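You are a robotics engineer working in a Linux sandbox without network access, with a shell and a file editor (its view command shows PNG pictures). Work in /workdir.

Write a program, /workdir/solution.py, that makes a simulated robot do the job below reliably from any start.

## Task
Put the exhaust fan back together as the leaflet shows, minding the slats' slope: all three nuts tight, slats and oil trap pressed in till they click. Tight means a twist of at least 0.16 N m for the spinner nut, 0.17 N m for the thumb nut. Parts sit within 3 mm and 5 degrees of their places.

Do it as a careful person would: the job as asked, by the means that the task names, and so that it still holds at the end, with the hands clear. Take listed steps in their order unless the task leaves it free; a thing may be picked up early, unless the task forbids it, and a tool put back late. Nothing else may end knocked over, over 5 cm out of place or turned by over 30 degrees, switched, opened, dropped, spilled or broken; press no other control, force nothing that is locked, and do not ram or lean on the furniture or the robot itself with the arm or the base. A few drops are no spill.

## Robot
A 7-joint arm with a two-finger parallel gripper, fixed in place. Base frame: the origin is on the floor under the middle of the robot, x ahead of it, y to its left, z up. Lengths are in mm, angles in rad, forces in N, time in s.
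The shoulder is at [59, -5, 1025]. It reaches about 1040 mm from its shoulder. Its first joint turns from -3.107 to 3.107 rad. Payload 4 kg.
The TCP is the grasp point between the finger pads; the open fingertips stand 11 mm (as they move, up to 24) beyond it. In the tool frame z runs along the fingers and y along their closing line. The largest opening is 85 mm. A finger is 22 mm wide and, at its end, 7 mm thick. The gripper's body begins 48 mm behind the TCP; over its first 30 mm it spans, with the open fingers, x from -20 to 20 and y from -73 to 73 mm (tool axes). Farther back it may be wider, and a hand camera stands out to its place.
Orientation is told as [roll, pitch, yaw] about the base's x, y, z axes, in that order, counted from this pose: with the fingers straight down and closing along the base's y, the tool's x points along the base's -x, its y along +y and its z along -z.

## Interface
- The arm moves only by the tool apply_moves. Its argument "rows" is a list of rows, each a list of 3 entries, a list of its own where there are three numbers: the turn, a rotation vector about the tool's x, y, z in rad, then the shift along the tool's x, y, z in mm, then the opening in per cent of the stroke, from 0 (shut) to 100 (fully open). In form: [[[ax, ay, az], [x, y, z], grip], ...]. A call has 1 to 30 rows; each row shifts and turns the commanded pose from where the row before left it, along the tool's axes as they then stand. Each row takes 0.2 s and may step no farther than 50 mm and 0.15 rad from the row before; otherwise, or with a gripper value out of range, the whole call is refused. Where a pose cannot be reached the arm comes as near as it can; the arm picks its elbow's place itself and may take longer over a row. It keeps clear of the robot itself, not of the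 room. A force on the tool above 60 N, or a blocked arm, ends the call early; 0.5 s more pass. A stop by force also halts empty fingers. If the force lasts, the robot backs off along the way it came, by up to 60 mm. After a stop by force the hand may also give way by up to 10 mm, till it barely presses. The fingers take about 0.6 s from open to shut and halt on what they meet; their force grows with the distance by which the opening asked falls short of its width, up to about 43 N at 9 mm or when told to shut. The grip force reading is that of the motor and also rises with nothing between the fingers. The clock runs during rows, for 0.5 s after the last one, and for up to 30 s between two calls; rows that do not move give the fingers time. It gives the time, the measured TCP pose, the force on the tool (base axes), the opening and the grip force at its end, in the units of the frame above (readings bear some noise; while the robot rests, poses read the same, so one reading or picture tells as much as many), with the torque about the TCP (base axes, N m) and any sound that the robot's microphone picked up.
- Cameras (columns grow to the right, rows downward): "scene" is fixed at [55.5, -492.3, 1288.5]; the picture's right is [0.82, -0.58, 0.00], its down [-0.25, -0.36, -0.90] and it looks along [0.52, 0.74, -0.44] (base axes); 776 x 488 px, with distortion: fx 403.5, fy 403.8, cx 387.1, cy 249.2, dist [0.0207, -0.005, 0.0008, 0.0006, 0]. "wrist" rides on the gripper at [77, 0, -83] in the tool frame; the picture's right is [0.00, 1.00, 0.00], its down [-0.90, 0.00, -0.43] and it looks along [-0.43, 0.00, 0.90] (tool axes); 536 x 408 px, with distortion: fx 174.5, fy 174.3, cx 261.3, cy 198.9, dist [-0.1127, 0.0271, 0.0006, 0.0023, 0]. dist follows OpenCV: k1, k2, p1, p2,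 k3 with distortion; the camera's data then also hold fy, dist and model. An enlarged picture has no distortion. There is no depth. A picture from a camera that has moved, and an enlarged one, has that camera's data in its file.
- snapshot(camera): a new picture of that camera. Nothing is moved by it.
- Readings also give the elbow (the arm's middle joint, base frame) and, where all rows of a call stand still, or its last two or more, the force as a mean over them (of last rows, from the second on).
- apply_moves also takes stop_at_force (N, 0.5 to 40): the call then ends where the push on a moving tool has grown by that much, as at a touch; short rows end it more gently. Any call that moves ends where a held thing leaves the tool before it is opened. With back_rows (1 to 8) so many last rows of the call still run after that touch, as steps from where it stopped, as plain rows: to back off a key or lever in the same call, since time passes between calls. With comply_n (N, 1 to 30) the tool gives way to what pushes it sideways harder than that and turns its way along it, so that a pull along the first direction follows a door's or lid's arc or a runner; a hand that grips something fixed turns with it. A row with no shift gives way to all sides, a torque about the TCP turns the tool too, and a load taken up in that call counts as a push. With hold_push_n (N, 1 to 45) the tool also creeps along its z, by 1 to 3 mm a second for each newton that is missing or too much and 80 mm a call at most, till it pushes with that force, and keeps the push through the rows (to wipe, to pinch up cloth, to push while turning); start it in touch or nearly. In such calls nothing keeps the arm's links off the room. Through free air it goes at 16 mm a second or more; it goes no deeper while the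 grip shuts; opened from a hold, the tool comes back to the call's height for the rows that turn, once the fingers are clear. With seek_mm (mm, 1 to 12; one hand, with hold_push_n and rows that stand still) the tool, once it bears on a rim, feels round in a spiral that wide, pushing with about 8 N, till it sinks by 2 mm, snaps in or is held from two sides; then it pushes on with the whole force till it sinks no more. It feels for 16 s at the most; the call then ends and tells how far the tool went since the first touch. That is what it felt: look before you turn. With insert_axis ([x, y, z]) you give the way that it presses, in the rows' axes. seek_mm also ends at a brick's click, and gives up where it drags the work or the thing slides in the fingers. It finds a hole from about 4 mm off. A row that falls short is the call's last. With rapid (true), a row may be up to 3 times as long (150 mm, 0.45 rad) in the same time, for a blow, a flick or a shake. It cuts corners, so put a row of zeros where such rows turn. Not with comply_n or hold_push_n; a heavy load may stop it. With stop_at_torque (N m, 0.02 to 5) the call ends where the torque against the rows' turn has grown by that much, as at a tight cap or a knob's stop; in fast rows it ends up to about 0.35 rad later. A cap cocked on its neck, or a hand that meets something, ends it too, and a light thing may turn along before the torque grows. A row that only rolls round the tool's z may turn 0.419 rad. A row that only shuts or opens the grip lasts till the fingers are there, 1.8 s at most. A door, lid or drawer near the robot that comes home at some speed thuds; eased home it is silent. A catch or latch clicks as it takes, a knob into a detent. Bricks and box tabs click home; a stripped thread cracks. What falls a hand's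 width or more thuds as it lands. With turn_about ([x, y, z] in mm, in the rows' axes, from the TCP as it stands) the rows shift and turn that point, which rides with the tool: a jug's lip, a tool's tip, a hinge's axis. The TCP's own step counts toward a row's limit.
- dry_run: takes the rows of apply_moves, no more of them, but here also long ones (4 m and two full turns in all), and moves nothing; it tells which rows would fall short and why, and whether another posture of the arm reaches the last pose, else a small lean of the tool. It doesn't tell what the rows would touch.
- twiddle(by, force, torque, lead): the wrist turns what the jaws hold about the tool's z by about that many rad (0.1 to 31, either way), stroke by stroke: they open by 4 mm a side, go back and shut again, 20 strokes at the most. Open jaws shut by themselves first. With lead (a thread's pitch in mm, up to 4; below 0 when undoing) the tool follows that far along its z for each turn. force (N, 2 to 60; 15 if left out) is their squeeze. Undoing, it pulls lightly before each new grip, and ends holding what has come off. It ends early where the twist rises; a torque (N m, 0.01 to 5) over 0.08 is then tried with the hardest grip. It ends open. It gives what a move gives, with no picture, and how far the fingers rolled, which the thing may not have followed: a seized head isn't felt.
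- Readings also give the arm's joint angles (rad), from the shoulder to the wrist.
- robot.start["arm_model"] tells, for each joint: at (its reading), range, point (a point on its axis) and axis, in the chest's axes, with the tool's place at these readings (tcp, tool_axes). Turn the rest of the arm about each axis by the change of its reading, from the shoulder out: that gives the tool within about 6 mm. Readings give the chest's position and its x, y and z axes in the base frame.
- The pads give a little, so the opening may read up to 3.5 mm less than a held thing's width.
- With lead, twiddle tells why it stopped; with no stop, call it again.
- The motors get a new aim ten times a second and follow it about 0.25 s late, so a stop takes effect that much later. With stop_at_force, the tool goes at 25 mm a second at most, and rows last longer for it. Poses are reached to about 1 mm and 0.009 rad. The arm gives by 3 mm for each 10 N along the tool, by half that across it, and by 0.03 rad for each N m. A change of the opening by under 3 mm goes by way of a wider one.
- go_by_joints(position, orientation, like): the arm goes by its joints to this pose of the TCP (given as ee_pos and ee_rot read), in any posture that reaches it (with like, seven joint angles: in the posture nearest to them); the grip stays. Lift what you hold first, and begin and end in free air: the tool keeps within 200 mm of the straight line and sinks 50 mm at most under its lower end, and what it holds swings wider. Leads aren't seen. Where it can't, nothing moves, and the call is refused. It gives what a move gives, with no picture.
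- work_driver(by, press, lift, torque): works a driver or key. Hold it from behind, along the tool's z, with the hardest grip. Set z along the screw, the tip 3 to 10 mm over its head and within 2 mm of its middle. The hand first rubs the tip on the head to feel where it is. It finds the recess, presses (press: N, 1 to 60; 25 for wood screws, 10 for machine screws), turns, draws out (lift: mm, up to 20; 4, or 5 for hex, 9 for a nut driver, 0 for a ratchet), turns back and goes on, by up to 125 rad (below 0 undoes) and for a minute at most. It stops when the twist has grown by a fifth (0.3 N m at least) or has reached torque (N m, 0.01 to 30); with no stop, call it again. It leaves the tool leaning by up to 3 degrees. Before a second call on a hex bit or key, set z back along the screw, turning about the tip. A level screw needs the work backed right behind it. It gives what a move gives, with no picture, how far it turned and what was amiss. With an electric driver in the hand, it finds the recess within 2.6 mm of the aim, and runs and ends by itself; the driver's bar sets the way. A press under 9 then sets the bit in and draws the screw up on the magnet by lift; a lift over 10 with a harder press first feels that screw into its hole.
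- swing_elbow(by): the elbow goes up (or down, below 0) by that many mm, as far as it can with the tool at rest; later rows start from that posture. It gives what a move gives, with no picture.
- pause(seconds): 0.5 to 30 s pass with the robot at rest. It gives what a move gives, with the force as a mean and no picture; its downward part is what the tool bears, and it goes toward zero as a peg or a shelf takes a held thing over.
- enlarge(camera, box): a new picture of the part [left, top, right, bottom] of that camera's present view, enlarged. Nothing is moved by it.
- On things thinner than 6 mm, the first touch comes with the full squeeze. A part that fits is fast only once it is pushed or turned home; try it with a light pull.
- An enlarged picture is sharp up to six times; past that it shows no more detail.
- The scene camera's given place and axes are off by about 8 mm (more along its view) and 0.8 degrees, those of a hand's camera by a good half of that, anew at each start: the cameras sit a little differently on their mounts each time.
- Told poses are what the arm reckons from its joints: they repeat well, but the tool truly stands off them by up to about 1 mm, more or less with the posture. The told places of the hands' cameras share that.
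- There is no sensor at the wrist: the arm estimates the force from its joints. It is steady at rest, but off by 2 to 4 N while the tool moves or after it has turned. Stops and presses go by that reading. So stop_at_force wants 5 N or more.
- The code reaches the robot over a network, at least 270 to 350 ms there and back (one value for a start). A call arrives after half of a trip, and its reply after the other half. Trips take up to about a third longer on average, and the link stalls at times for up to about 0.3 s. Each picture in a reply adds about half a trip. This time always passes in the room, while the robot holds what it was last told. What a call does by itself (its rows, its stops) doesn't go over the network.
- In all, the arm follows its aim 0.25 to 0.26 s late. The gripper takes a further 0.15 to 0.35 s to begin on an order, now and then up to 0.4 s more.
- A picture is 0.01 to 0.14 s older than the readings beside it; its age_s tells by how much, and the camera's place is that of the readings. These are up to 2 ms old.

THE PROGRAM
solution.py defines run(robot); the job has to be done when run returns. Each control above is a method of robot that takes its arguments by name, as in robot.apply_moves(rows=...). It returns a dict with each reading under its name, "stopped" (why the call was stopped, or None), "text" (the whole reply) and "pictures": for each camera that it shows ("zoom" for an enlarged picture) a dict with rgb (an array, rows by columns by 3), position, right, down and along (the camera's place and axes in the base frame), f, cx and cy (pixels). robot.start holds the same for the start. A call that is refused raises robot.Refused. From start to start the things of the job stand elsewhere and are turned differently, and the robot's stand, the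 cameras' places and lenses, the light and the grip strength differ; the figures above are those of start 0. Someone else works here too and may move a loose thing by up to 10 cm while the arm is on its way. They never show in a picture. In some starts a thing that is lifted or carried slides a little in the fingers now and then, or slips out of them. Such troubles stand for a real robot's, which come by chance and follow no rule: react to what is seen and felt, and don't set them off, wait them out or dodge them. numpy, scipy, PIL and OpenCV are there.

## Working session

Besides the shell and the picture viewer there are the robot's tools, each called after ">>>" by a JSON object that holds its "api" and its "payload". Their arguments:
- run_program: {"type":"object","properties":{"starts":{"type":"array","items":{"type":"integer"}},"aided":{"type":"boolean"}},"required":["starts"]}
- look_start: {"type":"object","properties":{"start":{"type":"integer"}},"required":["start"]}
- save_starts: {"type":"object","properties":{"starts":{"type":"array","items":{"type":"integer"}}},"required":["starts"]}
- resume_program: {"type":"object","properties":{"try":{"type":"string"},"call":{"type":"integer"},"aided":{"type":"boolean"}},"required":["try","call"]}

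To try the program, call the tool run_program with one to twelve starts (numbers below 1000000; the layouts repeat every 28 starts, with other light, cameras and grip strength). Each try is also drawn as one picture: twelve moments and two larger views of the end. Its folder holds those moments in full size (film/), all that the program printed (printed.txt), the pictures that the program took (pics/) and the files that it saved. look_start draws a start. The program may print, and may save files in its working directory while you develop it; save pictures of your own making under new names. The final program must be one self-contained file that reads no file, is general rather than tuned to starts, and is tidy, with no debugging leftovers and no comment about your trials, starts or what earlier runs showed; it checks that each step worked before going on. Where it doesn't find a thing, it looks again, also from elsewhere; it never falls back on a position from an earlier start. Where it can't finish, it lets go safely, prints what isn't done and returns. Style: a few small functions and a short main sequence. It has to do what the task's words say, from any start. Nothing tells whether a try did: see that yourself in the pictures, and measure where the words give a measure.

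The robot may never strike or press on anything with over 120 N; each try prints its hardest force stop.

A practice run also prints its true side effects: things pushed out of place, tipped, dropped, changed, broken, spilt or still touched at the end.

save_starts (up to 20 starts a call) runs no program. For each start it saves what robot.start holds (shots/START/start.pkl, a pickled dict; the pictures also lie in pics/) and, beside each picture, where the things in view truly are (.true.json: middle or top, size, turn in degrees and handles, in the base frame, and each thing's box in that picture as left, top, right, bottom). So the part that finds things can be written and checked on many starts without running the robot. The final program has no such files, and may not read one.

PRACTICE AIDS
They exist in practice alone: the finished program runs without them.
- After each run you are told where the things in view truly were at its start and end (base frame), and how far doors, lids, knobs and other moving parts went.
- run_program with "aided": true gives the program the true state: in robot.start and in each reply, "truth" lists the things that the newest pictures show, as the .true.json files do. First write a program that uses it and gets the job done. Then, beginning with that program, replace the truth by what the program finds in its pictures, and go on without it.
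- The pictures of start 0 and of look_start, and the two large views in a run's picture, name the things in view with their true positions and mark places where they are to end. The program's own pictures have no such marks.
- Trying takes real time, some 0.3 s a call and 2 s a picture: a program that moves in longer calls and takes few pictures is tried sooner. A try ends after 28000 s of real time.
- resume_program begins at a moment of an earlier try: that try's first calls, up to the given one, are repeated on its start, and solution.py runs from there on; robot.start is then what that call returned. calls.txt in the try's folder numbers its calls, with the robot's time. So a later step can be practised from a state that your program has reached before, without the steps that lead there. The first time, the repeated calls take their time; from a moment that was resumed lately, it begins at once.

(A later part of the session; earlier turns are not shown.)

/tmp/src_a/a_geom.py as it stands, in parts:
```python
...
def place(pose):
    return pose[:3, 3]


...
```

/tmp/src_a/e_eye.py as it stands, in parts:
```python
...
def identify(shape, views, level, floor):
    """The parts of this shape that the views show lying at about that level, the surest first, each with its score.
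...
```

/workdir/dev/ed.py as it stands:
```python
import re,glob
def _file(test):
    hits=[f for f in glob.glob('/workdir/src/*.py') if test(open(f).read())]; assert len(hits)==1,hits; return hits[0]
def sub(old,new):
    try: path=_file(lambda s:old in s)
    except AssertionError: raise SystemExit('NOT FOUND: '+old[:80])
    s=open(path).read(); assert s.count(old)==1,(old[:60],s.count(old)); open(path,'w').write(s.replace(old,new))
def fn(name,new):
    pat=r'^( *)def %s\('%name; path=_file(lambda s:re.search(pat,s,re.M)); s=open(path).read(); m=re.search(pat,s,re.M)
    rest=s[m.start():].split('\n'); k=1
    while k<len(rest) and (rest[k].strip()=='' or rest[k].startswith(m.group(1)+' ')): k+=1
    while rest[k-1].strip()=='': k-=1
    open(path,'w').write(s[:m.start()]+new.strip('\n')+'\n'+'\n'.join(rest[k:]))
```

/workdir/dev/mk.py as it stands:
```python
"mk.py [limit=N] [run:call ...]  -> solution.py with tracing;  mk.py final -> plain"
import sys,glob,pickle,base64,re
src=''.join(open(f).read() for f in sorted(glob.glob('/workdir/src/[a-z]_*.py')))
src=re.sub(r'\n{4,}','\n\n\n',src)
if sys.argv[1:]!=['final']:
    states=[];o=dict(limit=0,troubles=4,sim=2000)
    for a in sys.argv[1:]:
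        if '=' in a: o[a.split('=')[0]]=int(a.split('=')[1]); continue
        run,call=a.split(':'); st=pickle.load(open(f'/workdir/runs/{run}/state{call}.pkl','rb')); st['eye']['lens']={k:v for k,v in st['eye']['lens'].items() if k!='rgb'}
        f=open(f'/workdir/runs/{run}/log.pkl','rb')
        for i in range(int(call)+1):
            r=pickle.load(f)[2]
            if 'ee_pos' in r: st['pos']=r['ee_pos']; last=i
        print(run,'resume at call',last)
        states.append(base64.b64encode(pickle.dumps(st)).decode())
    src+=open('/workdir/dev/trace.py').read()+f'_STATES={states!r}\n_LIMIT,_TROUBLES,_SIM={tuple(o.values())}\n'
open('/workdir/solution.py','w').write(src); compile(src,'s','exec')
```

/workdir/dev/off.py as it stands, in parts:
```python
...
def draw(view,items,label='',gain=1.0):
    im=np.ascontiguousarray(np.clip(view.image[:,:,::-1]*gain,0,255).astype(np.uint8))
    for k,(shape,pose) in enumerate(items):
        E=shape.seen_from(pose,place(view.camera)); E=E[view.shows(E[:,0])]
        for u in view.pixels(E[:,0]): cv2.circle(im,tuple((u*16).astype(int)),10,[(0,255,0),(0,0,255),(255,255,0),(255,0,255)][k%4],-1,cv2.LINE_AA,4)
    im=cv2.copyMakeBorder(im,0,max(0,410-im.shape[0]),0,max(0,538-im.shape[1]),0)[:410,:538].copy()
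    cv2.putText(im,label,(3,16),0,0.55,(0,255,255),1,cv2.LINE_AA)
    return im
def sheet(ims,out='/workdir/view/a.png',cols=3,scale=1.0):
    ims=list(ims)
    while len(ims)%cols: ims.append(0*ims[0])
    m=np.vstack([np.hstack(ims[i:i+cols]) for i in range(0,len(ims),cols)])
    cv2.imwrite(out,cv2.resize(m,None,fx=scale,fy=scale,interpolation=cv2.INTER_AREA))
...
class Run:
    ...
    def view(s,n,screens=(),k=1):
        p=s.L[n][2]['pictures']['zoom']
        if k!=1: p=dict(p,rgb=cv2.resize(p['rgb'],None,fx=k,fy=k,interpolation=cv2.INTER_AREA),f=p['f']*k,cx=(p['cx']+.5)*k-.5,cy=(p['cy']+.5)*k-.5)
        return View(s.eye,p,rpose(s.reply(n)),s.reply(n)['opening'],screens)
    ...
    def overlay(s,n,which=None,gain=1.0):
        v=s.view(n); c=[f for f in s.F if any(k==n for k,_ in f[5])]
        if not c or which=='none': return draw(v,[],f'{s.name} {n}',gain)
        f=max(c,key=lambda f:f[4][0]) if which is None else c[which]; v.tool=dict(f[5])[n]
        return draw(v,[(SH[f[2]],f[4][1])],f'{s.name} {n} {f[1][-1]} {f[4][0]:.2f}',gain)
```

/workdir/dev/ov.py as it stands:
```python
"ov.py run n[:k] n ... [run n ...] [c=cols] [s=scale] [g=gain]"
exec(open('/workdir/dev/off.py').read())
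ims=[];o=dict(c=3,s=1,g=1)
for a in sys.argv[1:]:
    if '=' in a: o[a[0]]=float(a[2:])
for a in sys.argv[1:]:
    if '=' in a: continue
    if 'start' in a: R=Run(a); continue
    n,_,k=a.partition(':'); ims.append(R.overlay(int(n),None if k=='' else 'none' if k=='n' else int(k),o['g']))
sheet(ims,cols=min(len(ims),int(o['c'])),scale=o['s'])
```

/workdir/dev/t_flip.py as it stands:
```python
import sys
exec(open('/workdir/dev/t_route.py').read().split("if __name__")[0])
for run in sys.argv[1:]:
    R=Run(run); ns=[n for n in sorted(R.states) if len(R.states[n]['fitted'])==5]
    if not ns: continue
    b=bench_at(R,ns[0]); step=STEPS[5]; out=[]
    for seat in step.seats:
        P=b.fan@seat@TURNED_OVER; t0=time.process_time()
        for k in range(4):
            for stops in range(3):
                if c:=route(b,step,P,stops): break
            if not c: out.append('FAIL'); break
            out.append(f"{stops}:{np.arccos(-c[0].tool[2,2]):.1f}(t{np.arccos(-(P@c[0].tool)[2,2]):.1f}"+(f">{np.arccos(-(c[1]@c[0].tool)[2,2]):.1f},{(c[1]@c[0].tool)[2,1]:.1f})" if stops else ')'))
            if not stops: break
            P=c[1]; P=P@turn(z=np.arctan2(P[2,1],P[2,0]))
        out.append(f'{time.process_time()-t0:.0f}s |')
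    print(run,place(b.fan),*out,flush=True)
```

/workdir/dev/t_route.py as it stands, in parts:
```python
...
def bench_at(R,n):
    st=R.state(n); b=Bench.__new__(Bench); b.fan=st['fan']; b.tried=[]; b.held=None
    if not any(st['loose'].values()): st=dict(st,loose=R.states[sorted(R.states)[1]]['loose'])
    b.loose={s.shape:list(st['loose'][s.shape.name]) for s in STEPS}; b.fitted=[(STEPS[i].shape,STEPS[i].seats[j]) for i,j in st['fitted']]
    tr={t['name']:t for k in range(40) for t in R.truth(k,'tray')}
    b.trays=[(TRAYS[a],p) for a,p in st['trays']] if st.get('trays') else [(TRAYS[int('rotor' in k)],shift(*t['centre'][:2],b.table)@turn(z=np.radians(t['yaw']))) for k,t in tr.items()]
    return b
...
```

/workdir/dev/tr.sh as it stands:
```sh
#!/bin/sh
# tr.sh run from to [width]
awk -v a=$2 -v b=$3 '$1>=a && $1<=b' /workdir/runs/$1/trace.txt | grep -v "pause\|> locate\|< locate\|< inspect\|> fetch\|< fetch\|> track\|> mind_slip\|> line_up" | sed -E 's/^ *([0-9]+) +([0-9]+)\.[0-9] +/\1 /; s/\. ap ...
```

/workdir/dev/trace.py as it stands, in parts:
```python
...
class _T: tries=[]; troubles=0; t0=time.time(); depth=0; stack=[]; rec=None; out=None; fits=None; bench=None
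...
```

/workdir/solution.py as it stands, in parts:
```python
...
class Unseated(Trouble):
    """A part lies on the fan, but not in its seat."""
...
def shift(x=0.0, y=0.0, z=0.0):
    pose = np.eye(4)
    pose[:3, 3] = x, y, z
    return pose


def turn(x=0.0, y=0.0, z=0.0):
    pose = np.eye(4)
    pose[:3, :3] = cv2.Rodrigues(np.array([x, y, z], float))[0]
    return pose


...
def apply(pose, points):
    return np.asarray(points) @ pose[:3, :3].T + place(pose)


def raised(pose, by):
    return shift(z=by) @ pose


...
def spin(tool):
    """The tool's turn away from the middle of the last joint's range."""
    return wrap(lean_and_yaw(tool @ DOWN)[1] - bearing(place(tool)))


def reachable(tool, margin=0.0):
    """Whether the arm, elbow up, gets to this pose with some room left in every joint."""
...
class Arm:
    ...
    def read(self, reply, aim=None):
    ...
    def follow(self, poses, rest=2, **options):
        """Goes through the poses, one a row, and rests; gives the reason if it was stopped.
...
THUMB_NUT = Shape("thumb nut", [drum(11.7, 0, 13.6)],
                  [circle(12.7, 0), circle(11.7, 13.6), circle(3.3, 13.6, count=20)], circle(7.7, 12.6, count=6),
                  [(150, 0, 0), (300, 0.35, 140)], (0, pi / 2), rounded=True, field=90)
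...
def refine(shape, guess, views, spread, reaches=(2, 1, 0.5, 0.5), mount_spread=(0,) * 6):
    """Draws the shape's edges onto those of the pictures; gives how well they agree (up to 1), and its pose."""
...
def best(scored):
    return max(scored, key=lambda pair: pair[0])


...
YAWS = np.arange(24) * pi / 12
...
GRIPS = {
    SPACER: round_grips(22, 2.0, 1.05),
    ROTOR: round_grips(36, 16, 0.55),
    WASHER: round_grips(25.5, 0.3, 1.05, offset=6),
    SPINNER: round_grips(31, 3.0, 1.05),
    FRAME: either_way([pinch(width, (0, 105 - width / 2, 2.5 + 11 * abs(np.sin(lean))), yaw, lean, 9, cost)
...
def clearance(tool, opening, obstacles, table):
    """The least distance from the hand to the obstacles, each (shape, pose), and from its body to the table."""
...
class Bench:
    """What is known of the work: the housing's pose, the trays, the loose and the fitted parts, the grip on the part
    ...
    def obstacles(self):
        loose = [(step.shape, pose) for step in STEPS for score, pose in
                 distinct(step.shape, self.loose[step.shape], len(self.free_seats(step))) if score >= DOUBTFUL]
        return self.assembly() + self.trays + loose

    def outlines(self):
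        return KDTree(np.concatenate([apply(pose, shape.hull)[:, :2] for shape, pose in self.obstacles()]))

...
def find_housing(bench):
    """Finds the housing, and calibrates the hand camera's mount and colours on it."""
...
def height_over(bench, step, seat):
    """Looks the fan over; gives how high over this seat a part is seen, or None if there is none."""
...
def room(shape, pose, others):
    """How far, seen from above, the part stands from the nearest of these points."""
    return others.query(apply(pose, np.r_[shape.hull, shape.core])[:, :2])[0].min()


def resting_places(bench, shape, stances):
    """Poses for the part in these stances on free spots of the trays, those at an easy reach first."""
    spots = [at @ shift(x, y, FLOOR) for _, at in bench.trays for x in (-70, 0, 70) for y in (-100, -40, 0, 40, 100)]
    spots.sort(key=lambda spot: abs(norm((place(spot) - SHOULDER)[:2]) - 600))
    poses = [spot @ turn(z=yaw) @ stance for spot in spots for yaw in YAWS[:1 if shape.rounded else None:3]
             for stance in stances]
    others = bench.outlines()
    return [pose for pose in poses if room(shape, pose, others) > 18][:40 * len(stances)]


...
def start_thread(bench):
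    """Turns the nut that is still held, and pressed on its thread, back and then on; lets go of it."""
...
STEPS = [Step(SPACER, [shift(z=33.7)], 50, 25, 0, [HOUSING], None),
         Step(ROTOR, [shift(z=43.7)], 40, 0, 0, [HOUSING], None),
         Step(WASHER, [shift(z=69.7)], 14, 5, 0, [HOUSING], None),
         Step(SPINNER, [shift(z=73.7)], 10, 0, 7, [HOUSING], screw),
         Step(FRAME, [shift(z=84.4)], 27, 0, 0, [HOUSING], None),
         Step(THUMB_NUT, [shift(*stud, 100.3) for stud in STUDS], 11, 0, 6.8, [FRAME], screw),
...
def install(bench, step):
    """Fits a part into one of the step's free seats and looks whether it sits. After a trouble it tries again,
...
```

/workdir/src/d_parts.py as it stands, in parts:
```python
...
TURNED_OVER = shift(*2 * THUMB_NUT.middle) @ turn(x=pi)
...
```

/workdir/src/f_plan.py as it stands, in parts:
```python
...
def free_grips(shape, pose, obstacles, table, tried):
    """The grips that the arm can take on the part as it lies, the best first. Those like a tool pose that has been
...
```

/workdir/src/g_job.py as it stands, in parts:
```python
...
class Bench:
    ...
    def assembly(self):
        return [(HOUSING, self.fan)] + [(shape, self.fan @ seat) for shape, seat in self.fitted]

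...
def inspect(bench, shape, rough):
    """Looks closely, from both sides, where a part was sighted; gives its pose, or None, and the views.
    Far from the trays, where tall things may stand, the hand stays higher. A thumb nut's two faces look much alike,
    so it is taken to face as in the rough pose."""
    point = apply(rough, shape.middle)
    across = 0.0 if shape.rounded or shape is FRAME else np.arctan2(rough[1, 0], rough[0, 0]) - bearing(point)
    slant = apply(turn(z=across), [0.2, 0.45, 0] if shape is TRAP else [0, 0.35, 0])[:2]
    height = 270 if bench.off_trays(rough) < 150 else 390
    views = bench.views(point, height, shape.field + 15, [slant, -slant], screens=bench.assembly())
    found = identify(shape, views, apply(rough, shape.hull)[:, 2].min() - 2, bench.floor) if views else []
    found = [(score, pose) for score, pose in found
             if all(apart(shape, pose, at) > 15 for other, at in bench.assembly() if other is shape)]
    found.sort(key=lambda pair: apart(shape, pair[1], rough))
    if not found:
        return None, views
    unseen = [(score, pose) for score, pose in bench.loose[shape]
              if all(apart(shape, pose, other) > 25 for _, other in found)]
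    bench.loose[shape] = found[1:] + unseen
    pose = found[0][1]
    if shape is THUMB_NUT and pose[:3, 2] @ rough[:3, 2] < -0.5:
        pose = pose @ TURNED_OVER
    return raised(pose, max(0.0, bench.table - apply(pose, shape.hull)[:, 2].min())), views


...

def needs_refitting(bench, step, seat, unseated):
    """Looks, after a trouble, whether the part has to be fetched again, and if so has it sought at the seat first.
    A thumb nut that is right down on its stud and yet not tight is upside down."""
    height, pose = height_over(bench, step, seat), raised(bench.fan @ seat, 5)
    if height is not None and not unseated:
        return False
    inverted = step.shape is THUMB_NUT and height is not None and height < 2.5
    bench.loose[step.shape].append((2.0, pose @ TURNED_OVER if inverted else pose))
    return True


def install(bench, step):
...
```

```bash
cd /workdir; python3 - <<'E'
exec(open('dev/ed.py').read())
fn('arrival','''
def arrival(bench, shape, grip, pose, depth=20.0, slack=0.0):
    """The pose, turned if the part is round, at which this grip can lower it from that depth above; or None.
    The hand may have to let go that slack short of it."""
    poses = [pose @ turn(z=yaw) for yaw in (YAWS if shape.rounded else [0])]
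    for pose in sorted(poses, key=lambda pose: abs(spin(pose @ grip.tool))):
        tool = pose @ grip.tool
        level = not shape.rounded or abs(tool[2, 1]) < 0.1
        if (level and tool[2, 2] < -0.5 and reachable(tool) and reachable(raised(tool, depth + 10))
                and clearance(raised(tool, slack), grip.width + 5, bench.obstacles(), bench.table) > -0.5):
            return pose
    return None
''')
E
timeout 280 python3 dev/t_flip.py 029_start58 029_start65 029_start81 029_start70
# probe: from the moment with the inverted nut over its stud, carry on with the real install loop
python3 dev/mk.py 031_start222:230 troubles=5 sim=3000; cat >> solution.py <<'E'

def _run(robot):
    b=Bench(robot); find_housing(b); _T.bench=b
    step=STEPS[5]; seat=step.seats[0]; arm=b.arm; arm.width=0
    b.loose[THUMB_NUT]=[p for p in b.loose[THUMB_NUT] if abs(p[1][1,3]-446)>30]
    real=fetch,insert,screw
    def f(b,step):
        globals()['fetch']=real[0]; b.held=GRIPS[THUMB_NUT][24]; return seat
    def i(b,step,seat):
        globals()['insert']=real[1]
        arm.follow([], rest=5, hold_push_n=8, seek_mm=3, insert_axis=(-arm.pose[2, :3]).tolist())
        start_thread(b); raise Unseated('probe: not tight')
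    globals().update(fetch=f,insert=i)
    install(b,step)
E
```

```text
029_start58 [630.48 254.   739.99] 2:2.3(t0.8>0.8,0.0) 0:1.0(t0.6) 6s | 2:2.3(t0.8>0.8,0.0) 0:1.0(t0.6) 6s |
029_start65 [623.83 209.24 740.76] 2:2.3(t0.8>0.8,0.0) 0:1.0(t0.6) 5s | 2:2.3(t0.8>0.8,0.0) 0:1.0(t0.6) 5s |
029_start81 [711.62  96.49 740.64] 2:2.3(t0.8>0.8,0.0) 0:1.0(t0.6) 3s | 2:2.3(t0.8>0.8,0.0) 0:1.0(t0.6) 3s |
029_start70 [734.24  73.8  740.85] 2:2.3(t0.8>0.8,-0.0) 0:0.9(t0.7) 3s | 2:2.3(t0.8>0.8,-0.0) 0:0.9(t0.7) 3s |
031_start222 resume at call 229
```

>>> {"api": "resume_program", "payload": {"try": "030_start222", "call": 273, "aided": true}}

```text
start 222: the program ran to its end; ended at 1932 s after 490 calls; force stops 0; side effects: none; picture: runs/033_start222/film.png
truly, at the start (base frame, mm): fan housing middle [633.0, 158.0, 795.0], turned -87.0 degrees; shaft spacer middle [413.0, 504.0, 745.0], turned 119.0 degrees; fan rotor middle [702.0, -71.0, 757.0], turned -90.0 degrees; fibre washer middle [533.0, 646.0, 742.0], turned -34.0 degrees; louvre frame middle [640.0, 440.0, 752.0], turned -90.0 degrees; spinner nut middle [754.0, -276.0, 750.0], turned -16.0 degrees; thumb nut middle [450.0, 270.0, 747.0], turned 149.0 degrees; thumb nut middle [470.0, 446.0, 751.0], turned -125.0 degrees; louvre slat middle [428.0, -118.0, 760.0], turned -80.0 degrees; louvre slat middle [490.0, -110.0, 762.0], turned -90.0 degrees; louvre slat middle [527.0, -110.0, 762.0], turned -90.0 degrees; louvre slat middle [564.0, -110.0, 762.0], turned -90.0 degrees; louvre slat middle [601.0, -110.0, 762.0], turned -90.0 degrees; oil trap middle [610.0, -273.0, 762.0], turned 73.0 degrees; rotor tray middle [605.0, -110.0, 745.0], turned -90.0 degrees
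truly, at the end (base frame, mm): fan housing middle [633.0, 158.0, 795.0], turned -88.0 degrees; fan rotor middle [650.0, 159.0, 797.0], turned -61.0 degrees; louvre frame middle [648.0, 159.0, 833.0], turned -88.0 degrees; spinner nut middle [648.0, 159.0, 825.0], turned 64.0 degrees; thumb nut middle [739.0, 253.0, 848.0], turned 104.0 degrees; thumb nut middle [643.0, -174.0, 756.0], turned -180.0 degrees; louvre slat middle [428.0, -118.0, 760.0], turned -80.0 degrees; louvre slat middle [490.0, -110.0, 762.0], turned -90.0 degrees; louvre slat middle [527.0, -110.0, 762.0], turned -90.0 degrees; louvre slat middle [564.0, -110.0, 762.0], turned -90.0 degrees; louvre slat middle [601.0, -110.0, 762.0], turned -90.0 degrees; oil trap middle [610.0, -273.0, 762.0], turned 73.0 degrees; rotor tray middle [605.0, -110.0, 745.0], turned -90.0 degrees; fan leaflet middle [969.0, -107.0, 873.0], turned -90.0 degrees; frame tray middle [591.0, 437.0, 746.0], turned -91.0 degrees
Trouble: probe: not tight.
Trouble: the fingers missed the thumb nut.
Trouble: the thumb nut doesn't get tight.
Trouble: the thumb nut can't be gripped where it lies.
sim 1932 real 2920 cpu 21 calls 490
```

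```bash
cd /workdir; sh dev/tr.sh 033_start222 0 75 210 | grep -v "~ thumb nut \[v[0-9]*\] .*\] \[ *-*0\. *-*0\. *-*0\.\]" | sed 's/thumb nut/TN/g'; grep -n '!!\|< route\|< identify\|< tighten\|< height' runs/033_start222/trace.txt | sed -E 's/ +/ /g' | cut -c1-170 | tail -32
```

```text
0 > install TN
1 . 5 {push_n: 8 eek_mm: 3} [739.4 252.6 871.6] F [-0.12 -0.18 6.4] Tz 0.12 op 24.8 [the tool went since the first touch: [-1.6 -0.1 -10.5] stop 5: it sank and bears again or is held from two sides
1 > start_thread 
2 . 13 [739.2 253.1 871.7] F [-1.9 1.1 1.7] Tz 0.09 op 24.8 
3 . 24 [739.2 252.8 871.6] F [0.4 0.2 1.0] Tz -0.02 op 24.8 
3 > release 0
4 . 3 [739.2 252.8 871.5] F [0.92 0.72 1.09] Tz 0.04 op 36.7 
5 . 3 [739.2 252.8 871.6] F [1.14 1.16 1.17] Tz 0.02 op 36.7 
5 > free_hand 
5 > release 
6 . 3 [739.2 252.8 871.6] F [1.06 1.02 1.2] Tz 0.05 op 44.6 
7 . 7 [731.8 253.4 911.7] F [1.88 0.05 0.91] Tz -0.05 op 44.6 
7 > height_over TN <-91.00 94.00 100.30 y0.0 l0.0>
7 > find_fan TN
8 . 12 [606.5 68.0 976.8] F [-0.43 0.57 1.09] Tz -0.05 op 44.6 
10 . 7 [567.8 211.3 977.2] F [0.58 0.06 1.15] Tz 0.11 op 44.6 
11 ~ frame [v9 v11] 0.77 [ 0.22 0.51 -0.13] [-0. -0. -0.59] 2
12 . 7 [649.2 314.5 979.6] F [1.3 0.76 2.06] Tz 0.14 op 44.6 
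14 . 9 [714.2 141.3 980.8] F [0.31 -1.27 1.02] Tz -0.12 op 44.6 
15 ~ TN [v13 v15] 0.59 [-0.25 0.59 1.56] [ 0.06 -0.03 -0. ] 5
15 < height_over 1.56 
15 truth [([633.0 158.0 795.0] -88.0 0) ([450.0 270.0 747.0] 149.0 0) ([738.0 253.0 848.0] -128.0 180)]
15 > inspect TN <739.35 252.40 859.59 y-88.4 l0.0>
16 . 4 [715.1 136.0 1035.1] F [1.34 0.67 1.2] Tz -0.22 op 44.6 
18 . 9 [646.8 320.4 1034.3] F [0.88 0.91 0.41] Tz 0.09 op 44.6 
19 < identify [[0.50 <739.47 250.89 847.43 y3.2 l0.0>]] 
19 truth [([450.0 270.0 747.0] 149.0 0) ([738.0 253.0 848.0] -128.0 180)]
19 < route 0 None None cpu1
19 < route 1 None None cpu1
19 < route 2 [Grip(w24 lean2.34) <645.67 -179.96 758.34 y-45.1 l90.0>] spare 12.0 cpu4
19 > pick TN <739.47 250.89 861.03 y-173.9 l0.0> Grip(w24 lean2.34)
20 . 12 [714.1 219.9 902.6] F [2.42 0.04 -0.7] Tz 0.2 op 36.7 
21 ~ TN [v21] 0.47 [-1.87 0.18 -0.22] [ 0. 0. -0.01]
21 ~ TN [v17 v19 v21] 0.40 [ 0.22 0.33 -1.12] [ 0. -0. 0.]
22 . 9 {_force: 20} [726.9 234.6 882.8] F [-1.08 -1.74 -0.54] Tz 0.01 op 36.7 
23 . 8 {_force: 15} [732.2 241.4 874.1] F [-0.91 2.63 0.56] Tz -0.14 op 36.7 
24 . 3 [729.7 241.0 877.6] F [-5.02 0.05 3.29] Tz -0.15 op 20.2 
24 !! pick the fingers missed the TN
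24 > free_hand 
24 > release 
25 . 3 [729.9 240.3 879.5] F [0.28 0.94 0.94] Tz -0.07 op 28.1 
26 . 7 [711.8 217.9 907.6] F [-0.93 2.67 0.56] Tz -0.14 op 28.1 
26 > height_over TN <-91.00 94.00 100.30 y0.0 l0.0>
26 > find_fan TN
27 . 12 [606.4 67.8 977.8] F [0.83 1.01 1.3] Tz -0.14 op 28.1 
29 . 7 [568.1 211.8 976.1] F [0.69 2.15 0.96] Tz -0.02 op 28.1 
30 ~ frame [v28 v30] 0.77 [-0.14 -0.12 -0.01] [0. 0. 0.13] 2
31 . 7 [648.2 315.2 978.9] F [0.29 2.05 2.48] Tz -0.07 op 28.1 
33 . 9 [714.3 141.3 979.9] F [-0.41 2.16 1.09] Tz 0.09 op 28.1 
34 ~ TN [v32 v34] 0.59 [-0.27 0.27 0.88] [0.09 0.12 0. ] 5
34 < height_over 0.88 
34 truth [([633.0 158.0 795.0] -88.0 0) ([450.0 270.0 747.0] 149.0 0) ([738.0 253.0 848.0] -124.0 180)]
35 . 8 [735.1 250.9 900.6] F [0.68 1.97 1.32] Tz -0.07 op 36.7 
36 . 6 [735.2 251.4 870.3] F [0.94 1.85 1.66] Tz -0.01 op 36.7 
37 . 13 [738.3 248.2 870.2] F [-2.4 1.5 0.6] Tz -0.15 op 36.7 
38 . 3 [738.3 248.3 870.4] F [-2.03 0.93 1.21] Tz -0.17 op 24.5 
39 . 26 [735.9 255.6 870.1] F [-0.4 0.5 1.8] Tz -0.07 op 24.1 
40 . 3 [735.9 255.6 870.1] F [-0.12 0.8 0.53] Tz -0.07 op 36.4 
41 . 26 [738.5 248.1 870.7] F [-1.0 2.6 2.1] Tz -0.08 op 36.4 
42 . 3 [738.5 248.1 870.7] F [-0.74 2.74 1.77] Tz -0.1 op 24.5 
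43 . 26 [735.6 255.9 870.4] F [0.3 2.1 1.0] Tz 0.01 op 24.1 
44 . 3 [735.6 255.8 870.4] F [-0.06 1.68 0.72] Tz 0.01 op 36.4 
45 . 26 [738.9 247.7 869.7] F [0.6 1.6 2.7] Tz 0.3 op 36.4 
46 . 3 [738.9 247.7 870.0] F [0.84 2.01 2.48] Tz 0.27 op 24.5 
47 . 26 [735.3 256.2 870.0] F [0.7 0.2 1.7] Tz 0.1 op 23.0 
48 . 3 [735.3 256.2 869.9] F [0.65 0.43 1.26] Tz 0.14 op 36.7 
49 . 26 [738.5 248.6 870.1] F [-0.2 2.4 1.1] Tz -0.02 op 36.7 
50 . 3 [738.6 248.5 870.3] F [0.29 2.06 1.74] Tz -0.05 op 23.0 
51 . 26 [736.1 255.8 870.4] F [-1.0 2.5 2.1] Tz 0.21 op 23.0 
52 . 3 [736.1 255.8 870.4] F [-0.87 2.76 1.51] Tz 0.2 op 36.7 
53 . 26 [738.3 248.0 869.7] F [-0.1 0.7 1.2] Tz -0.08 op 36.7 
54 . 3 [738.5 247.8 870.1] F [-0.19 0.6 1.28] Tz -0.06 op 23.0 
55 . 26 [735.2 256.0 870.3] F [-0.3 1.7 1.8] Tz 0.05 op 23.0 
56 . 3 [735.2 255.9 870.3] F [0.23 1.7 1.19] Tz 0.05 op 36.7 
57 . 26 [738.5 248.6 870.3] F [-0.7 2.5 1.4] Tz -0.05 op 36.7 
58 . 3 [738.5 248.3 870.2] F [-0.07 2.6 1.21] Tz -0.01 op 23.0 
59 . 26 [735.7 255.6 870.1] F [-0.3 0.3 2.4] Tz 0.17 op 23.0 
60 . 3 [735.8 255.7 870.1] F [-0.27 0.63 2.1] Tz 0.1 op 36.7 
61 . 26 [738.8 248.3 870.1] F [-1.2 2.0 1.9] Tz -0.05 op 36.7 
62 . 3 [738.7 248.2 870.3] F [-1.15 1.99 2.29] Tz -0.04 op 23.0 
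63 . 26 [735.7 255.8 870.7] F [-0.9 2.5 3.5] Tz 0.12 op 23.0 
64 . 3 [735.5 255.7 870.4] F [-0.67 1.08 1.71] Tz 0.19 op 36.7 
65 . 26 [738.6 248.4 870.1] F [-0.5 3.1 2.1] Tz -0.03 op 36.7 
66 . 3 [738.7 248.3 870.2] F [-0.23 3.1 1.69] Tz 0.01 op 23.0 
67 . 26 [735.5 256.3 870.2] F [0.3 0.1 1.3] Tz -0.16 op 23.0 
68 . 3 [735.6 256.2 870.2] F [0.61 0.21 1.02] Tz -0.15 op 36.7 
69 . 26 [738.3 248.2 871.0] F [-0.5 2.1 0.7] Tz 0.06 op 36.7 
70 . 3 [738.3 248.1 871.1] F [-0.74 2.15 1.13] Tz 0.04 op 23.0 
71 . 26 [735.8 255.8 870.4] F [-0.4 -0.1 3.8] Tz 0.22 op 23.0 
72 . 3 [735.9 255.6 869.9] F [-0.08 0.57 1.96] Tz 0.05 op 36.7 
73 . 26 [738.5 248.6 869.8] F [-1.0 2.1 0.7] Tz 0.01 op 36.7 
74 . 3 [738.7 248.3 870.9] F [-1.07 2.99 1.05] Tz -0.05 op 23.0 
75 . 26 [735.7 256.2 870.6] F [-1.1 1.2 3.6] Tz 0.13 op 23.0 
21: 15 659.3 < height_over 1.56 
28: 19 664.6 < identify [[0.50 <739.47 250.89 847.43 y3.2 l0.0>]] 
32: 19 664.6 < route 0 None None cpu1
33: 19 664.6 < route 1 None None cpu1
34: 19 664.6 < route 2 [Grip(w24 lean2.34) <645.67 -179.96 758.34 y-45.1 l90.0>] spare 12.0 cpu4
42: 24 681.7 !! pick the fingers missed the thumb nut
55: 34 698.4 < height_over 0.88 
142: 119 983.0 < tighten False 
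171: 147 1046.5 < tighten False 
200: 175 1110.0 < tighten False 
229: 203 1173.0 < tighten False 
266: 239 1266.0 < tighten False 
303: 275 1359.0 < tighten False 
340: 311 1450.9 < tighten False 
354: 322 1468.3 < height_over 1.24 
361: 326 1473.7 < identify [[0.59 <738.54 252.11 842.66 y1.2 l0.0>]] 
365: 326 1473.7 < route 0 None None cpu1
366: 326 1473.7 < route 1 None None cpu1
367: 326 1473.7 < route 2 [Grip(w24 lean2.34) <645.67 -179.96 758.34 y74.9 l90.0>] spare 12.0 cpu4
391: 343 1521.2 < identify [[0.71 <642.56 -181.63 754.75 y-178.1 l89.7>]] 
395: 343 1521.2 < route 0 None None cpu0
396: 343 1521.2 < route 1 None None cpu0
397: 343 1521.2 < route 2 None None cpu0
398: 343 1521.2 !! fetch the thumb nut can't be gripped where it lies
417: 357 1542.9 < identify [] 
423: 361 1549.9 < identify [[0.79 <449.93 270.17 740.62 y-4.6 l0.0>]] 
427: 361 1549.9 < route 0 [Grip(w24 lean0.10) <-91.00 94.00 100.30 y0.0 l0.0>] spare 12.0 cpu1
555: 463 1870.2 < tighten False 
573: 480 1916.5 < tighten True 
585: 490 1931.8 < height_over 1.16 
```

```bash
cd /workdir; sh dev/tr.sh 033_start222 326 357 210 | sed 's/thumb nut/TN/g'; cat > /tmp/t1.py <<'E'
import sys
exec(open('/workdir/dev/t_route.py').read().split("if __name__")[0])
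R=Run('033_start222'); b=bench_at(R,343); step=STEPS[5]
vs=[R.view(n,b.assembly()) for n in (341,343)]
found=identify(THUMB_NUT,vs,b.table+2,b.floor); print([(s,place(p),p[:3,2]) for s,p in found])
for P in (found[0][1],found[0][1]@TURNED_OVER):
    P=P@turn(z=np.arctan2(P[2,1],P[2,0]))
    gs=free_grips(THUMB_NUT,P,b.obstacles(),b.table,[]); print([round(np.arccos(-g.tool[2,2]),2) for g in gs])
    gs=free_grips(THUMB_NUT,P,[],b.table,[]); print([(round(np.arccos(-g.tool[2,2]),2),[(s.name,round(c,1)) for s,p in b.obstacles() if (c:=clearance(P@g.tool,30,[(s,p)],b.table))<2]) for g in gs])
sheet([draw(v,[(THUMB_NUT,found[0][1])]) for v in vs]+[R.overlay(332)])
E
python3 /tmp/t1.py
```

```text
326 < identify [[0.59 <738.54 252.11 842.66 y1.2 l0.0>]] 
326 truth [([450.0 270.0 747.0] 149.0 0) ([739.0 252.0 848.0] -84.0 180)]
326 < route 0 None None cpu1
326 < route 1 None None cpu1
326 < route 2 [Grip(w24 lean2.34) <645.67 -179.96 758.34 y74.9 l90.0>] spare 12.0 cpu4
326 > pick TN <738.54 252.11 856.26 y-30.4 l0.0> Grip(w24 lean2.34)
327 . 16 [709.3 280.6 898.0] F [0.68 0.38 -0.56] Tz 0.01 op 36.0 
328 ~ TN [v328] 0.68 [-0.18 -0.15 -1.1 ] [0. 0. 0.]
328 ~ TN [v324 v326 v328] 0.69 [ 0.04 -0.11 -1.58] [0. 0. 0.]
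329 . 9 {_force: 20} [723.4 266.6 876.6] F [0.32 -0.59 0.81] Tz 0.07 op 36.0 
330 . 8 {_force: 15} [729.9 260.5 869.2] F [0.13 0.03 -2.06] Tz 0.07 op 36.0 
331 . 3 [729.9 260.6 869.1] F [-0.64 0.83 -1.89] Tz 0.03 op 24.8 
332 ~ TN [v332] 0.58 [-0.07 0.48 0. ] [0. 0.01 0. ]
332 > lift_off <<run_path>.Arm object at 0x7f15e34b9550> <729.90 260.60 899.10 y-45.5 l45.7>
333 . 3 [729.9 260.5 870.2] F [-1.1 0.64 -1.89] Tz -0.01 op 24.8 
334 . 23 {_force: 8} [730.2 260.6 899.1] F [1.77 -0.15 0.64] Tz 0.17 op 24.8 
334 < lift_off True 
335 . 6 [730.1 260.7 929.2] F [0.75 0.03 0.48] Tz 0.1 op 24.8 
335 > put_down <645.67 -179.96 758.34 y74.9 l90.0>
336 . 25 [644.7 -193.6 784.2] F [-0.97 2.07 4.1] Tz 0.15 op 24.8 
337 . 10 {_force: 10} [645.7 -195.1 769.2] F [-0.35 1.26 -0.17] Tz -0.12 op 24.8 
337 > release 
338 . 3 [645.7 -195.1 769.2] F [-0.25 1.33 -0.06] Tz -0.11 op 36.7 
339 . 7 [645.1 -223.4 797.2] F [-0.55 0.25 0.5] Tz -0.19 op 36.7 
339 > inspect TN <645.67 -179.96 758.34 y74.9 l90.0>
340 . 19 [556.9 -252.5 941.5] F [0.8 -0.38 -3.18] Tz -0.19 op 36.7 
342 . 9 [611.3 -62.4 939.8] F [1.19 -0.25 -1.03] Tz -0.17 op 36.7 
343 < identify [[0.71 <642.56 -181.63 754.75 y-178.1 l89.7>]] 
343 truth [([450.0 270.0 747.0] 149.0 0) ([643.0 -174.0 756.0] -180.0 90)]
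343 < route 0 None None cpu0
343 < route 1 None None cpu0
343 < route 2 None None cpu0
343 !! fetch the TN cant be gripped where it lies
343 > free_hand 
343 > release 
344 . 3 [612.1 -62.3 939.8] F [0.97 -0.1 -2.01] Tz -0.11 op 44.6 
345 . 6 [609.1 -60.7 979.6] F [1.48 -0.69 -3.9] Tz -0.21 op 44.6 
345 > height_over TN <-91.00 94.00 100.30 y0.0 l0.0>
345 > find_fan TN
346 . 7 [606.5 67.4 976.9] F [0.85 -0.75 -2.25] Tz -0.06 op 44.6 
348 . 7 [567.6 211.4 975.9] F [1.08 -0.87 -2.06] Tz -0.1 op 44.6 
349 ~ frame [v347 v349] 0.82 [ 0.33 -0.1 -0.05] [ 0. 0. -0.03] 2
350 . 7 [648.3 315.3 979.4] F [1.76 -0.71 -2.32] Tz -0.03 op 44.6 
352 . 9 [714.1 140.7 981.3] F [1.92 0.25 -1.96] Tz -0.21 op 44.6 
353 ~ TN [v351 v353] 0.23 [ 0.12 0.31 -0.23] [-0.06 0.11 0. ] 5
353 truth [([633.0 158.0 795.0] -88.0 0) ([450.0 270.0 747.0] 149.0 0) ([643.0 -174.0 756.0] -180.0 90)]
353 > inspect TN <739.51 252.18 845.92 y-88.3 l0.0>
354 . 4 [715.5 136.3 1034.5] F [0.28 -0.49 -2.03] Tz -0.27 op 44.6 
356 . 9 [646.7 319.6 1034.8] F [1.78 -0.19 -2.46] Tz -0.15 op 44.6 
357 < identify [] 
357 truth [([450.0 270.0 747.0] 149.0 0) ([643.0 -174.0 756.0] -180.0 90)]
357 > inspect TN <450.75 270.64 742.83 y0.0 l0.0>
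[(np.float64(0.7156632021932174), array([ 642.57, -181.63,  754.75]), array([-0.01,  1.  ,  0.  ]))]
[np.float64(2.24)]
[(np.float64(2.24), [('slat', np.float64(1.0))]), (np.float64(2.14), [('slat', np.float64(0.7))]), (np.float64(0.9), [('slat', np.float64(0.4))]), (np.float64(1.0), [('slat', np.float64(0.4))])]
[np.float64(0.9)]
[(np.float64(0.9), [('slat', np.float64(1.0))]), (np.float64(1.0), [('slat', np.float64(0.7))]), (np.float64(2.24), [('slat', np.float64(0.4))]), (np.float64(2.14), [('slat', np.float64(0.4))])]
```

View /workdir/view/a.png

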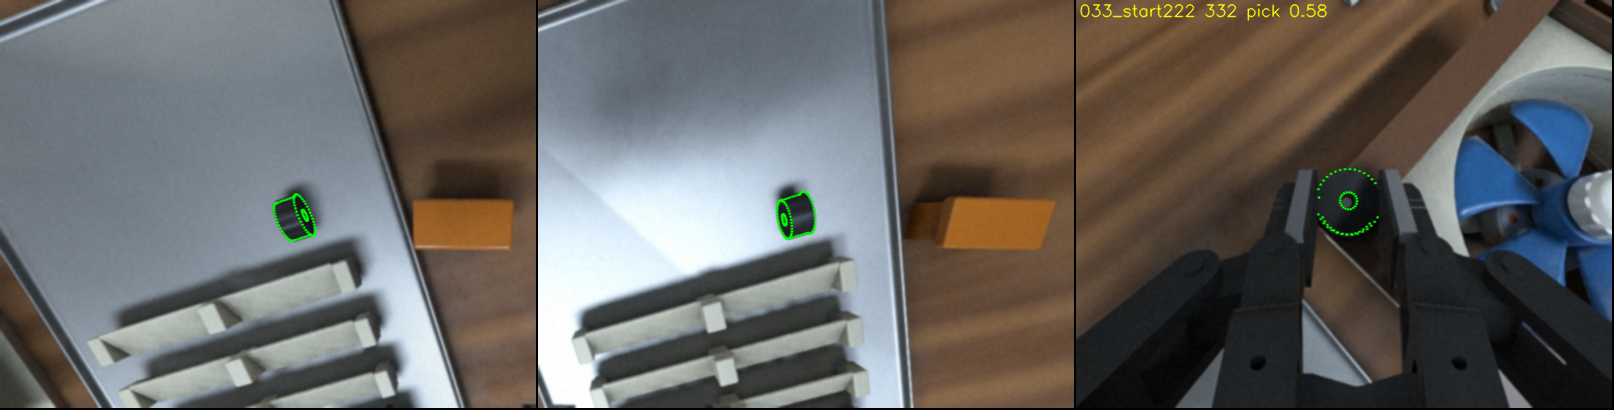

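```bash
cd /workdir; sed -n '/^def _run(robot):/,$p' solution.py > /tmp/probe_flip.py; python3 - <<'E'
exec(open('dev/ed.py').read())
sub("""        pose = pose @ TURNED_OVER
""","""        pose = best([refine(shape, guess, views, [2, 2, 2, 0, 0, 0.02]) for guess in (pose @ TURNED_OVER, rough)])[1]
""")
sub("""    others = bench.outlines()
    return [pose for pose in poses if room(shape, pose, others) > 18][:40 * len(stances)]""","""    others, least = bench.outlines(), 45 if shape is THUMB_NUT else 18
    return [pose for pose in poses if room(shape, pose, others) > least][:40 * len(stances)]""")
fn('needs_refitting','''
def needs_refitting(bench, step, seat, unseated):
    """Looks, after a trouble, whether the part has to be fetched again, and if so has it sought at the seat first.
    A thumb nut that is right down on its stud and yet not tight is upside down."""
    height = height_over(bench, step, seat)
    if height is not None and not unseated:
        return False
    inverted = step.shape is THUMB_NUT and height is not None and height < 3.5
    bench.loose[step.shape].append((2.0, bench.fan @ seat @ (TURNED_OVER if inverted else shift(z=5))))
    return True
''')
E
timeout 280 python3 dev/t_flip.py 029_start56 029_start57 029_start58 029_start65 029_start81 029_start70 031_start222
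cat > /tmp/t1.py <<'E'
import sys
exec(open('/workdir/dev/t_route.py').read().split("if __name__")[0])
R=Run('033_start222'); b=bench_at(R,343); step=STEPS[5]
for ns in ((17,19),(324,326)):
    vs=[R.view(n,b.assembly()) for n in ns]; rough=shift(1.2,-.4)@b.fan@step.seats[0]@TURNED_OVER
    found=identify(THUMB_NUT,vs,apply(rough,THUMB_NUT.hull)[:,2].min()-2,b.floor); print([(s,place(p)) for s,p in found])
    for g in [p@TURNED_OVER for s,p in found[:1]]+[rough]:
        s,p=refine(THUMB_NUT,g,vs,[2,2,2,0,0,.02]); print('   ',s,place(p))
E
python3 /tmp/t1.py
```

```text
029_start56 [680.28 166.84 740.26] 2:2.3(t0.8>0.8,-0.0) 0:1.0(t0.6) 3s | 2:2.3(t0.8>0.8,-0.0) 0:1.0(t0.6) 4s |
029_start57 [697.94 -34.06 741.07] 2:2.3(t0.8>0.8,-0.0) 0:1.0(t0.6) 3s | 2:2.3(t0.8>0.8,-0.0) 0:1.0(t0.6) 3s |
029_start58 [630.48 254.   739.99] FAIL 5s | FAIL 5s |
029_start65 [623.83 209.24 740.76] 2:2.3(t0.8>0.8,-0.0) 0:0.9(t0.7) 4s | 2:2.3(t0.8>0.8,-0.0) 0:0.9(t0.7) 5s |
029_start81 [711.62  96.49 740.64] 2:2.3(t0.8>0.8,-0.0) 0:0.9(t0.7) 2s | 2:2.3(t0.8>0.8,-0.0) 0:0.9(t0.7) 3s |
029_start70 [734.24  73.8  740.85] 2:2.3(t0.8>0.8,-0.0) 0:0.9(t0.7) 2s | 2:2.3(t0.8>0.8,-0.0) 0:0.9(t0.7) 2s |
031_start222 [647.77 158.23 740.82] 2:2.3(t0.8>0.8,-0.0) 0:1.0(t0.6) 4s | 2:2.3(t0.8>0.8,-0.0) 0:1.0(t0.6) 4s |
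[(np.float64(0.5587256594879197), array([738.66, 252.88, 842.09]))]
    0.6743063898265775 [738.39 253.09 854.47]
    0.6747051709257081 [738.51 253.09 854.45]
[(np.float64(0.5861553152287222), array([738.54, 252.12, 842.66]))]
    0.6662064785076617 [738.72 252.1  854.77]
    0.6624342685344954 [738.75 252.09 854.68]
```

```bash
cd /workdir; sed -i 's/45 if shape is THUMB_NUT else 18/33 if shape is THUMB_NUT else 18/' src/g_job.py; timeout 400 python3 dev/t_flip.py $(ls runs | grep "^029") 031_start222 | cut -c1-100; python3 dev/mk.py 031_start222:230 troubles=2 sim=900; cat /tmp/probe_flip.py >> solution.py
```

```text
029_start56 [680.28 166.84 740.26] 2:2.3(t0.8>0.8,-0.0) 0:1.0(t0.6) 3s | 2:2.3(t0.8>0.8,-0.0) 0:1.0(
029_start57 [697.94 -34.06 741.07] 2:2.3(t0.8>0.8,-0.0) 0:1.0(t0.6) 3s | 2:2.3(t0.8>0.8,-0.0) 0:1.0(
029_start58 [630.48 254.   739.99] FAIL 6s | FAIL 5s |
029_start59 [634.29  52.04 740.24] 2:2.3(t0.8>0.8,0.0) 0:1.0(t0.6) 5s | 2:2.3(t0.8>0.8,0.0) 0:1.0(t0
029_start64 [683.21 122.44 740.44] 2:2.3(t0.8>0.8,0.0) 0:1.0(t0.6) 3s | 2:2.3(t0.8>0.8,0.0) 0:1.0(t0
029_start65 [623.83 209.24 740.76] 2:2.3(t0.8>0.8,-0.0) 0:0.9(t0.7) 4s | 2:2.3(t0.8>0.8,-0.0) 0:0.9(
029_start68 [671.45 107.08 740.11] 2:2.3(t0.8>0.8,-0.0) 0:0.9(t0.7) 3s | 2:2.3(t0.8>0.8,-0.0) 0:0.9(
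029_start69 [637.93  28.22 740.89] 2:2.3(t0.8>0.8,-0.0) 0:1.0(t0.6) 4s | 2:2.3(t0.8>0.8,-0.0) 0:1.0(
029_start70 [734.24  73.8  740.85] 2:2.3(t0.8>0.8,-0.0) 0:0.9(t0.7) 3s | 2:2.3(t0.8>0.8,-0.0) 0:0.9(
029_start71 [699.62 168.27 740.46] 2:2.3(t0.8>0.8,-0.0) 0:1.0(t0.6) 3s | 2:2.3(t0.8>0.8,-0.0) 0:1.0(
029_start81 [711.62  96.49 740.64] 2:2.3(t0.8>0.8,0.0) 0:1.0(t0.6) 3s | 2:2.3(t0.8>0.8,0.0) 0:1.0(t0
031_start222 [647.77 158.23 740.82] 2:2.3(t0.8>0.8,-0.0) 0:1.0(t0.6) 4s | 2:2.3(t0.8>0.8,-0.0) 0:1.0
031_start222 resume at call 229
```

>>> {"api": "resume_program", "payload": {"try": "030_start222", "call": 273, "aided": true}}

```text
start 222: the program ran to its end; ended at 748 s after 50 calls; force stops 0; side effects: none; picture: runs/034_start222/film.png
truly, at the start (base frame, mm): fan housing middle [633.0, 158.0, 795.0], turned -87.0 degrees; shaft spacer middle [413.0, 504.0, 745.0], turned 119.0 degrees; fan rotor middle [702.0, -71.0, 757.0], turned -90.0 degrees; fibre washer middle [533.0, 646.0, 742.0], turned -34.0 degrees; louvre frame middle [640.0, 440.0, 752.0], turned -90.0 degrees; spinner nut middle [754.0, -276.0, 750.0], turned -16.0 degrees; thumb nut middle [450.0, 270.0, 747.0], turned 149.0 degrees; thumb nut middle [470.0, 446.0, 751.0], turned -125.0 degrees; louvre slat middle [428.0, -118.0, 760.0], turned -80.0 degrees; louvre slat middle [490.0, -110.0, 762.0], turned -90.0 degrees; louvre slat middle [527.0, -110.0, 762.0], turned -90.0 degrees; louvre slat middle [564.0, -110.0, 762.0], turned -90.0 degrees; louvre slat middle [601.0, -110.0, 762.0], turned -90.0 degrees; oil trap middle [610.0, -273.0, 762.0], turned 73.0 degrees; rotor tray middle [605.0, -110.0, 745.0], turned -90.0 degrees
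truly, at the end (base frame, mm): fan housing middle [633.0, 158.0, 795.0], turned -88.0 degrees; fan rotor middle [649.0, 159.0, 797.0], turned -61.0 degrees; louvre frame middle [648.0, 159.0, 833.0], turned -88.0 degrees; spinner nut middle [647.0, 159.0, 825.0], turned 64.0 degrees; thumb nut middle [450.0, 270.0, 747.0], turned 149.0 degrees; thumb nut middle [495.0, 433.0, 756.0], turned -135.0 degrees; louvre slat middle [428.0, -118.0, 760.0], turned -80.0 degrees; louvre slat middle [490.0, -110.0, 762.0], turned -90.0 degrees; louvre slat middle [527.0, -110.0, 762.0], turned -90.0 degrees; louvre slat middle [564.0, -110.0, 762.0], turned -90.0 degrees; louvre slat middle [601.0, -110.0, 762.0], turned -90.0 degrees; oil trap middle [610.0, -273.0, 762.0], turned 73.0 degrees; frame tray middle [591.0, 437.0, 746.0], turned -91.0 degrees
Trouble: probe: not tight.
Trouble: the housing is not where it was.
^^^^^
  File "solution.py", line 1366, in g
    try: r=f(*a,**k)
           ~^^^^^^^^
  File "solution.py", line 1287, in install
    if seat is None or needs_refitting(bench, step, seat, unseated):
                       ~~~~~~~~~~~~~~~^^^^^^^^^^^^^^^^^^^^^^^^^^^^^
  File "solution.py", line 1271, in needs_refitting
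    height = height_over(bench, step, seat)
  File "solution.py", line 1364, in g
    if name in('fetch','height_over','survey') and (_T.troubles>=_TROUBLES or _T.rec.t-_T.rec.start['t']>_SIM): raise Lost('dev limit')
                                                                                                                ^^^^^^^^^^^^^^^^^^^^^^^
<run_path>.Lost: dev limit

sim 748 real 198 cpu 7 calls 50
```

```bash
cd /workdir; sh dev/tr.sh 034_start222 28 50 180 | sed 's/thumb nut/TN/g' | awk '!/~ TN/ || c[$1]++<2'; python3 dev/ov.py 034_start222 42 45 46
```

```text
28 . 6 [730.6 243.9 928.9] F [0.77 -0.24 -0.04] Tz 0.0 op 24.8 
28 > put_down <494.95 440.37 758.28 y-75.1 l90.0>
29 . 25 [485.2 451.1 786.2] F [-1.18 -0.3 3.61] Tz 0.33 op 24.8 
30 . 10 {_force: 10} [484.2 450.5 769.1] F [-0.71 1.01 -0.53] Tz 0.19 op 24.8 
30 > release 
31 . 3 [484.2 450.6 769.1] F [-0.74 1.55 -0.58] Tz 0.07 op 37.1 
32 . 7 [464.6 470.2 797.8] F [-0.34 0.65 0.32] Tz -0.11 op 37.1 
32 > inspect TN <494.95 440.37 758.28 y-75.1 l90.0>
33 . 21 [525.4 318.8 940.7] F [1.23 1.35 -2.09] Tz -0.12 op 37.1 
35 . 9 [387.5 460.3 939.9] F [3.25 1.48 -1.54] Tz 0.11 op 37.1 
36 < identify [[0.72 <499.70 428.55 754.92 y-137.4 l89.7>]] 
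36 truth [([450.0 270.0 747.0] 149.0 0) ([495.0 433.0 756.0] -135.0 90)]
36 ~ TN [v34 v36] 0.70 [ 0.1 -0.36 -0.38] [-0. -0. 0.66]
36 ~ TN [v34 v36] 0.30 [-0.57 -0.31 -0.63] [ 0. 0. -0.78]
36 < route 0 [Grip(w24 lean1.00) <-91.00 94.00 100.30 y0.0 l0.0>] spare 12.0 cpu0
36 > pick TN <490.50 438.11 754.60 y133.8 l90.3> Grip(w24 lean1.00)
37 . 23 [522.1 403.7 802.8] F [1.71 2.57 -0.11] Tz 0.18 op 37.1 
38 ~ TN [v38] 0.63 [-0.66 -0.28 0.18] [ 0. 0. -0.02]
38 ~ TN [v34 v36 v38] 0.70 [-0.4 -0.33 0.26] [-0. -0. -0.]
39 . 9 {_force: 20} [512.4 415.2 779.9] F [-1.03 0.22 -0.69] Tz 0.07 op 37.1 
40 . 8 {_force: 15} [508.4 419.4 770.2] F [0.33 -0.12 1.02] Tz 0.02 op 37.1 
41 . 3 [508.5 419.4 770.2] F [0.48 0.14 0.79] Tz -0.05 op 23.0 
42 ~ TN [v42] 0.73 [-0.72 -0.39 -0.01] [-0. 0.02 -0. ]
43 . 6 [509.0 419.3 800.8] F [0.01 1.24 -0.27] Tz 0.0 op 23.0 
43 > insert TN <-91.00 94.00 100.30 y0.0 l0.0>
44 . 27 [731.9 238.8 892.4] F [1.25 -0.95 -2.8] Tz -0.07 op 23.0 
45 ~ TN [v45] 0.70 [-0.08 0.01 -0. ] [-0. 0. -0.]
45 ~ TN [v45] 0.19 [ 0. -0.21 0.34] [-0. 0. -0.]
46 ~ frame [v46] 0.10 [ 0.15 -0.95 -0. ] [ 0. 0. -0.18]
46 !! track the housing is not where it was
46 > free_hand 
46 > put_down <490.50 438.11 754.60 y133.8 l90.3>
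47 . 28 [508.5 418.6 785.3] F [0.76 0.21 -0.74] Tz 0.06 op 23.0 
48 . 10 {_force: 10} [508.6 418.6 769.6] F [-1.01 -1.31 2.78] Tz -0.03 op 23.0 
48 > release 
49 . 3 [508.5 418.6 769.7] F [0.22 -0.22 -0.87] Tz 0.05 op 35.3 
50 . 7 [522.9 402.7 803.2] F [-0.72 -0.26 0.03] Tz 0.04 op 35.3 
50 > height_over TN <-91.00 94.00 100.30 y0.0 l0.0>
```

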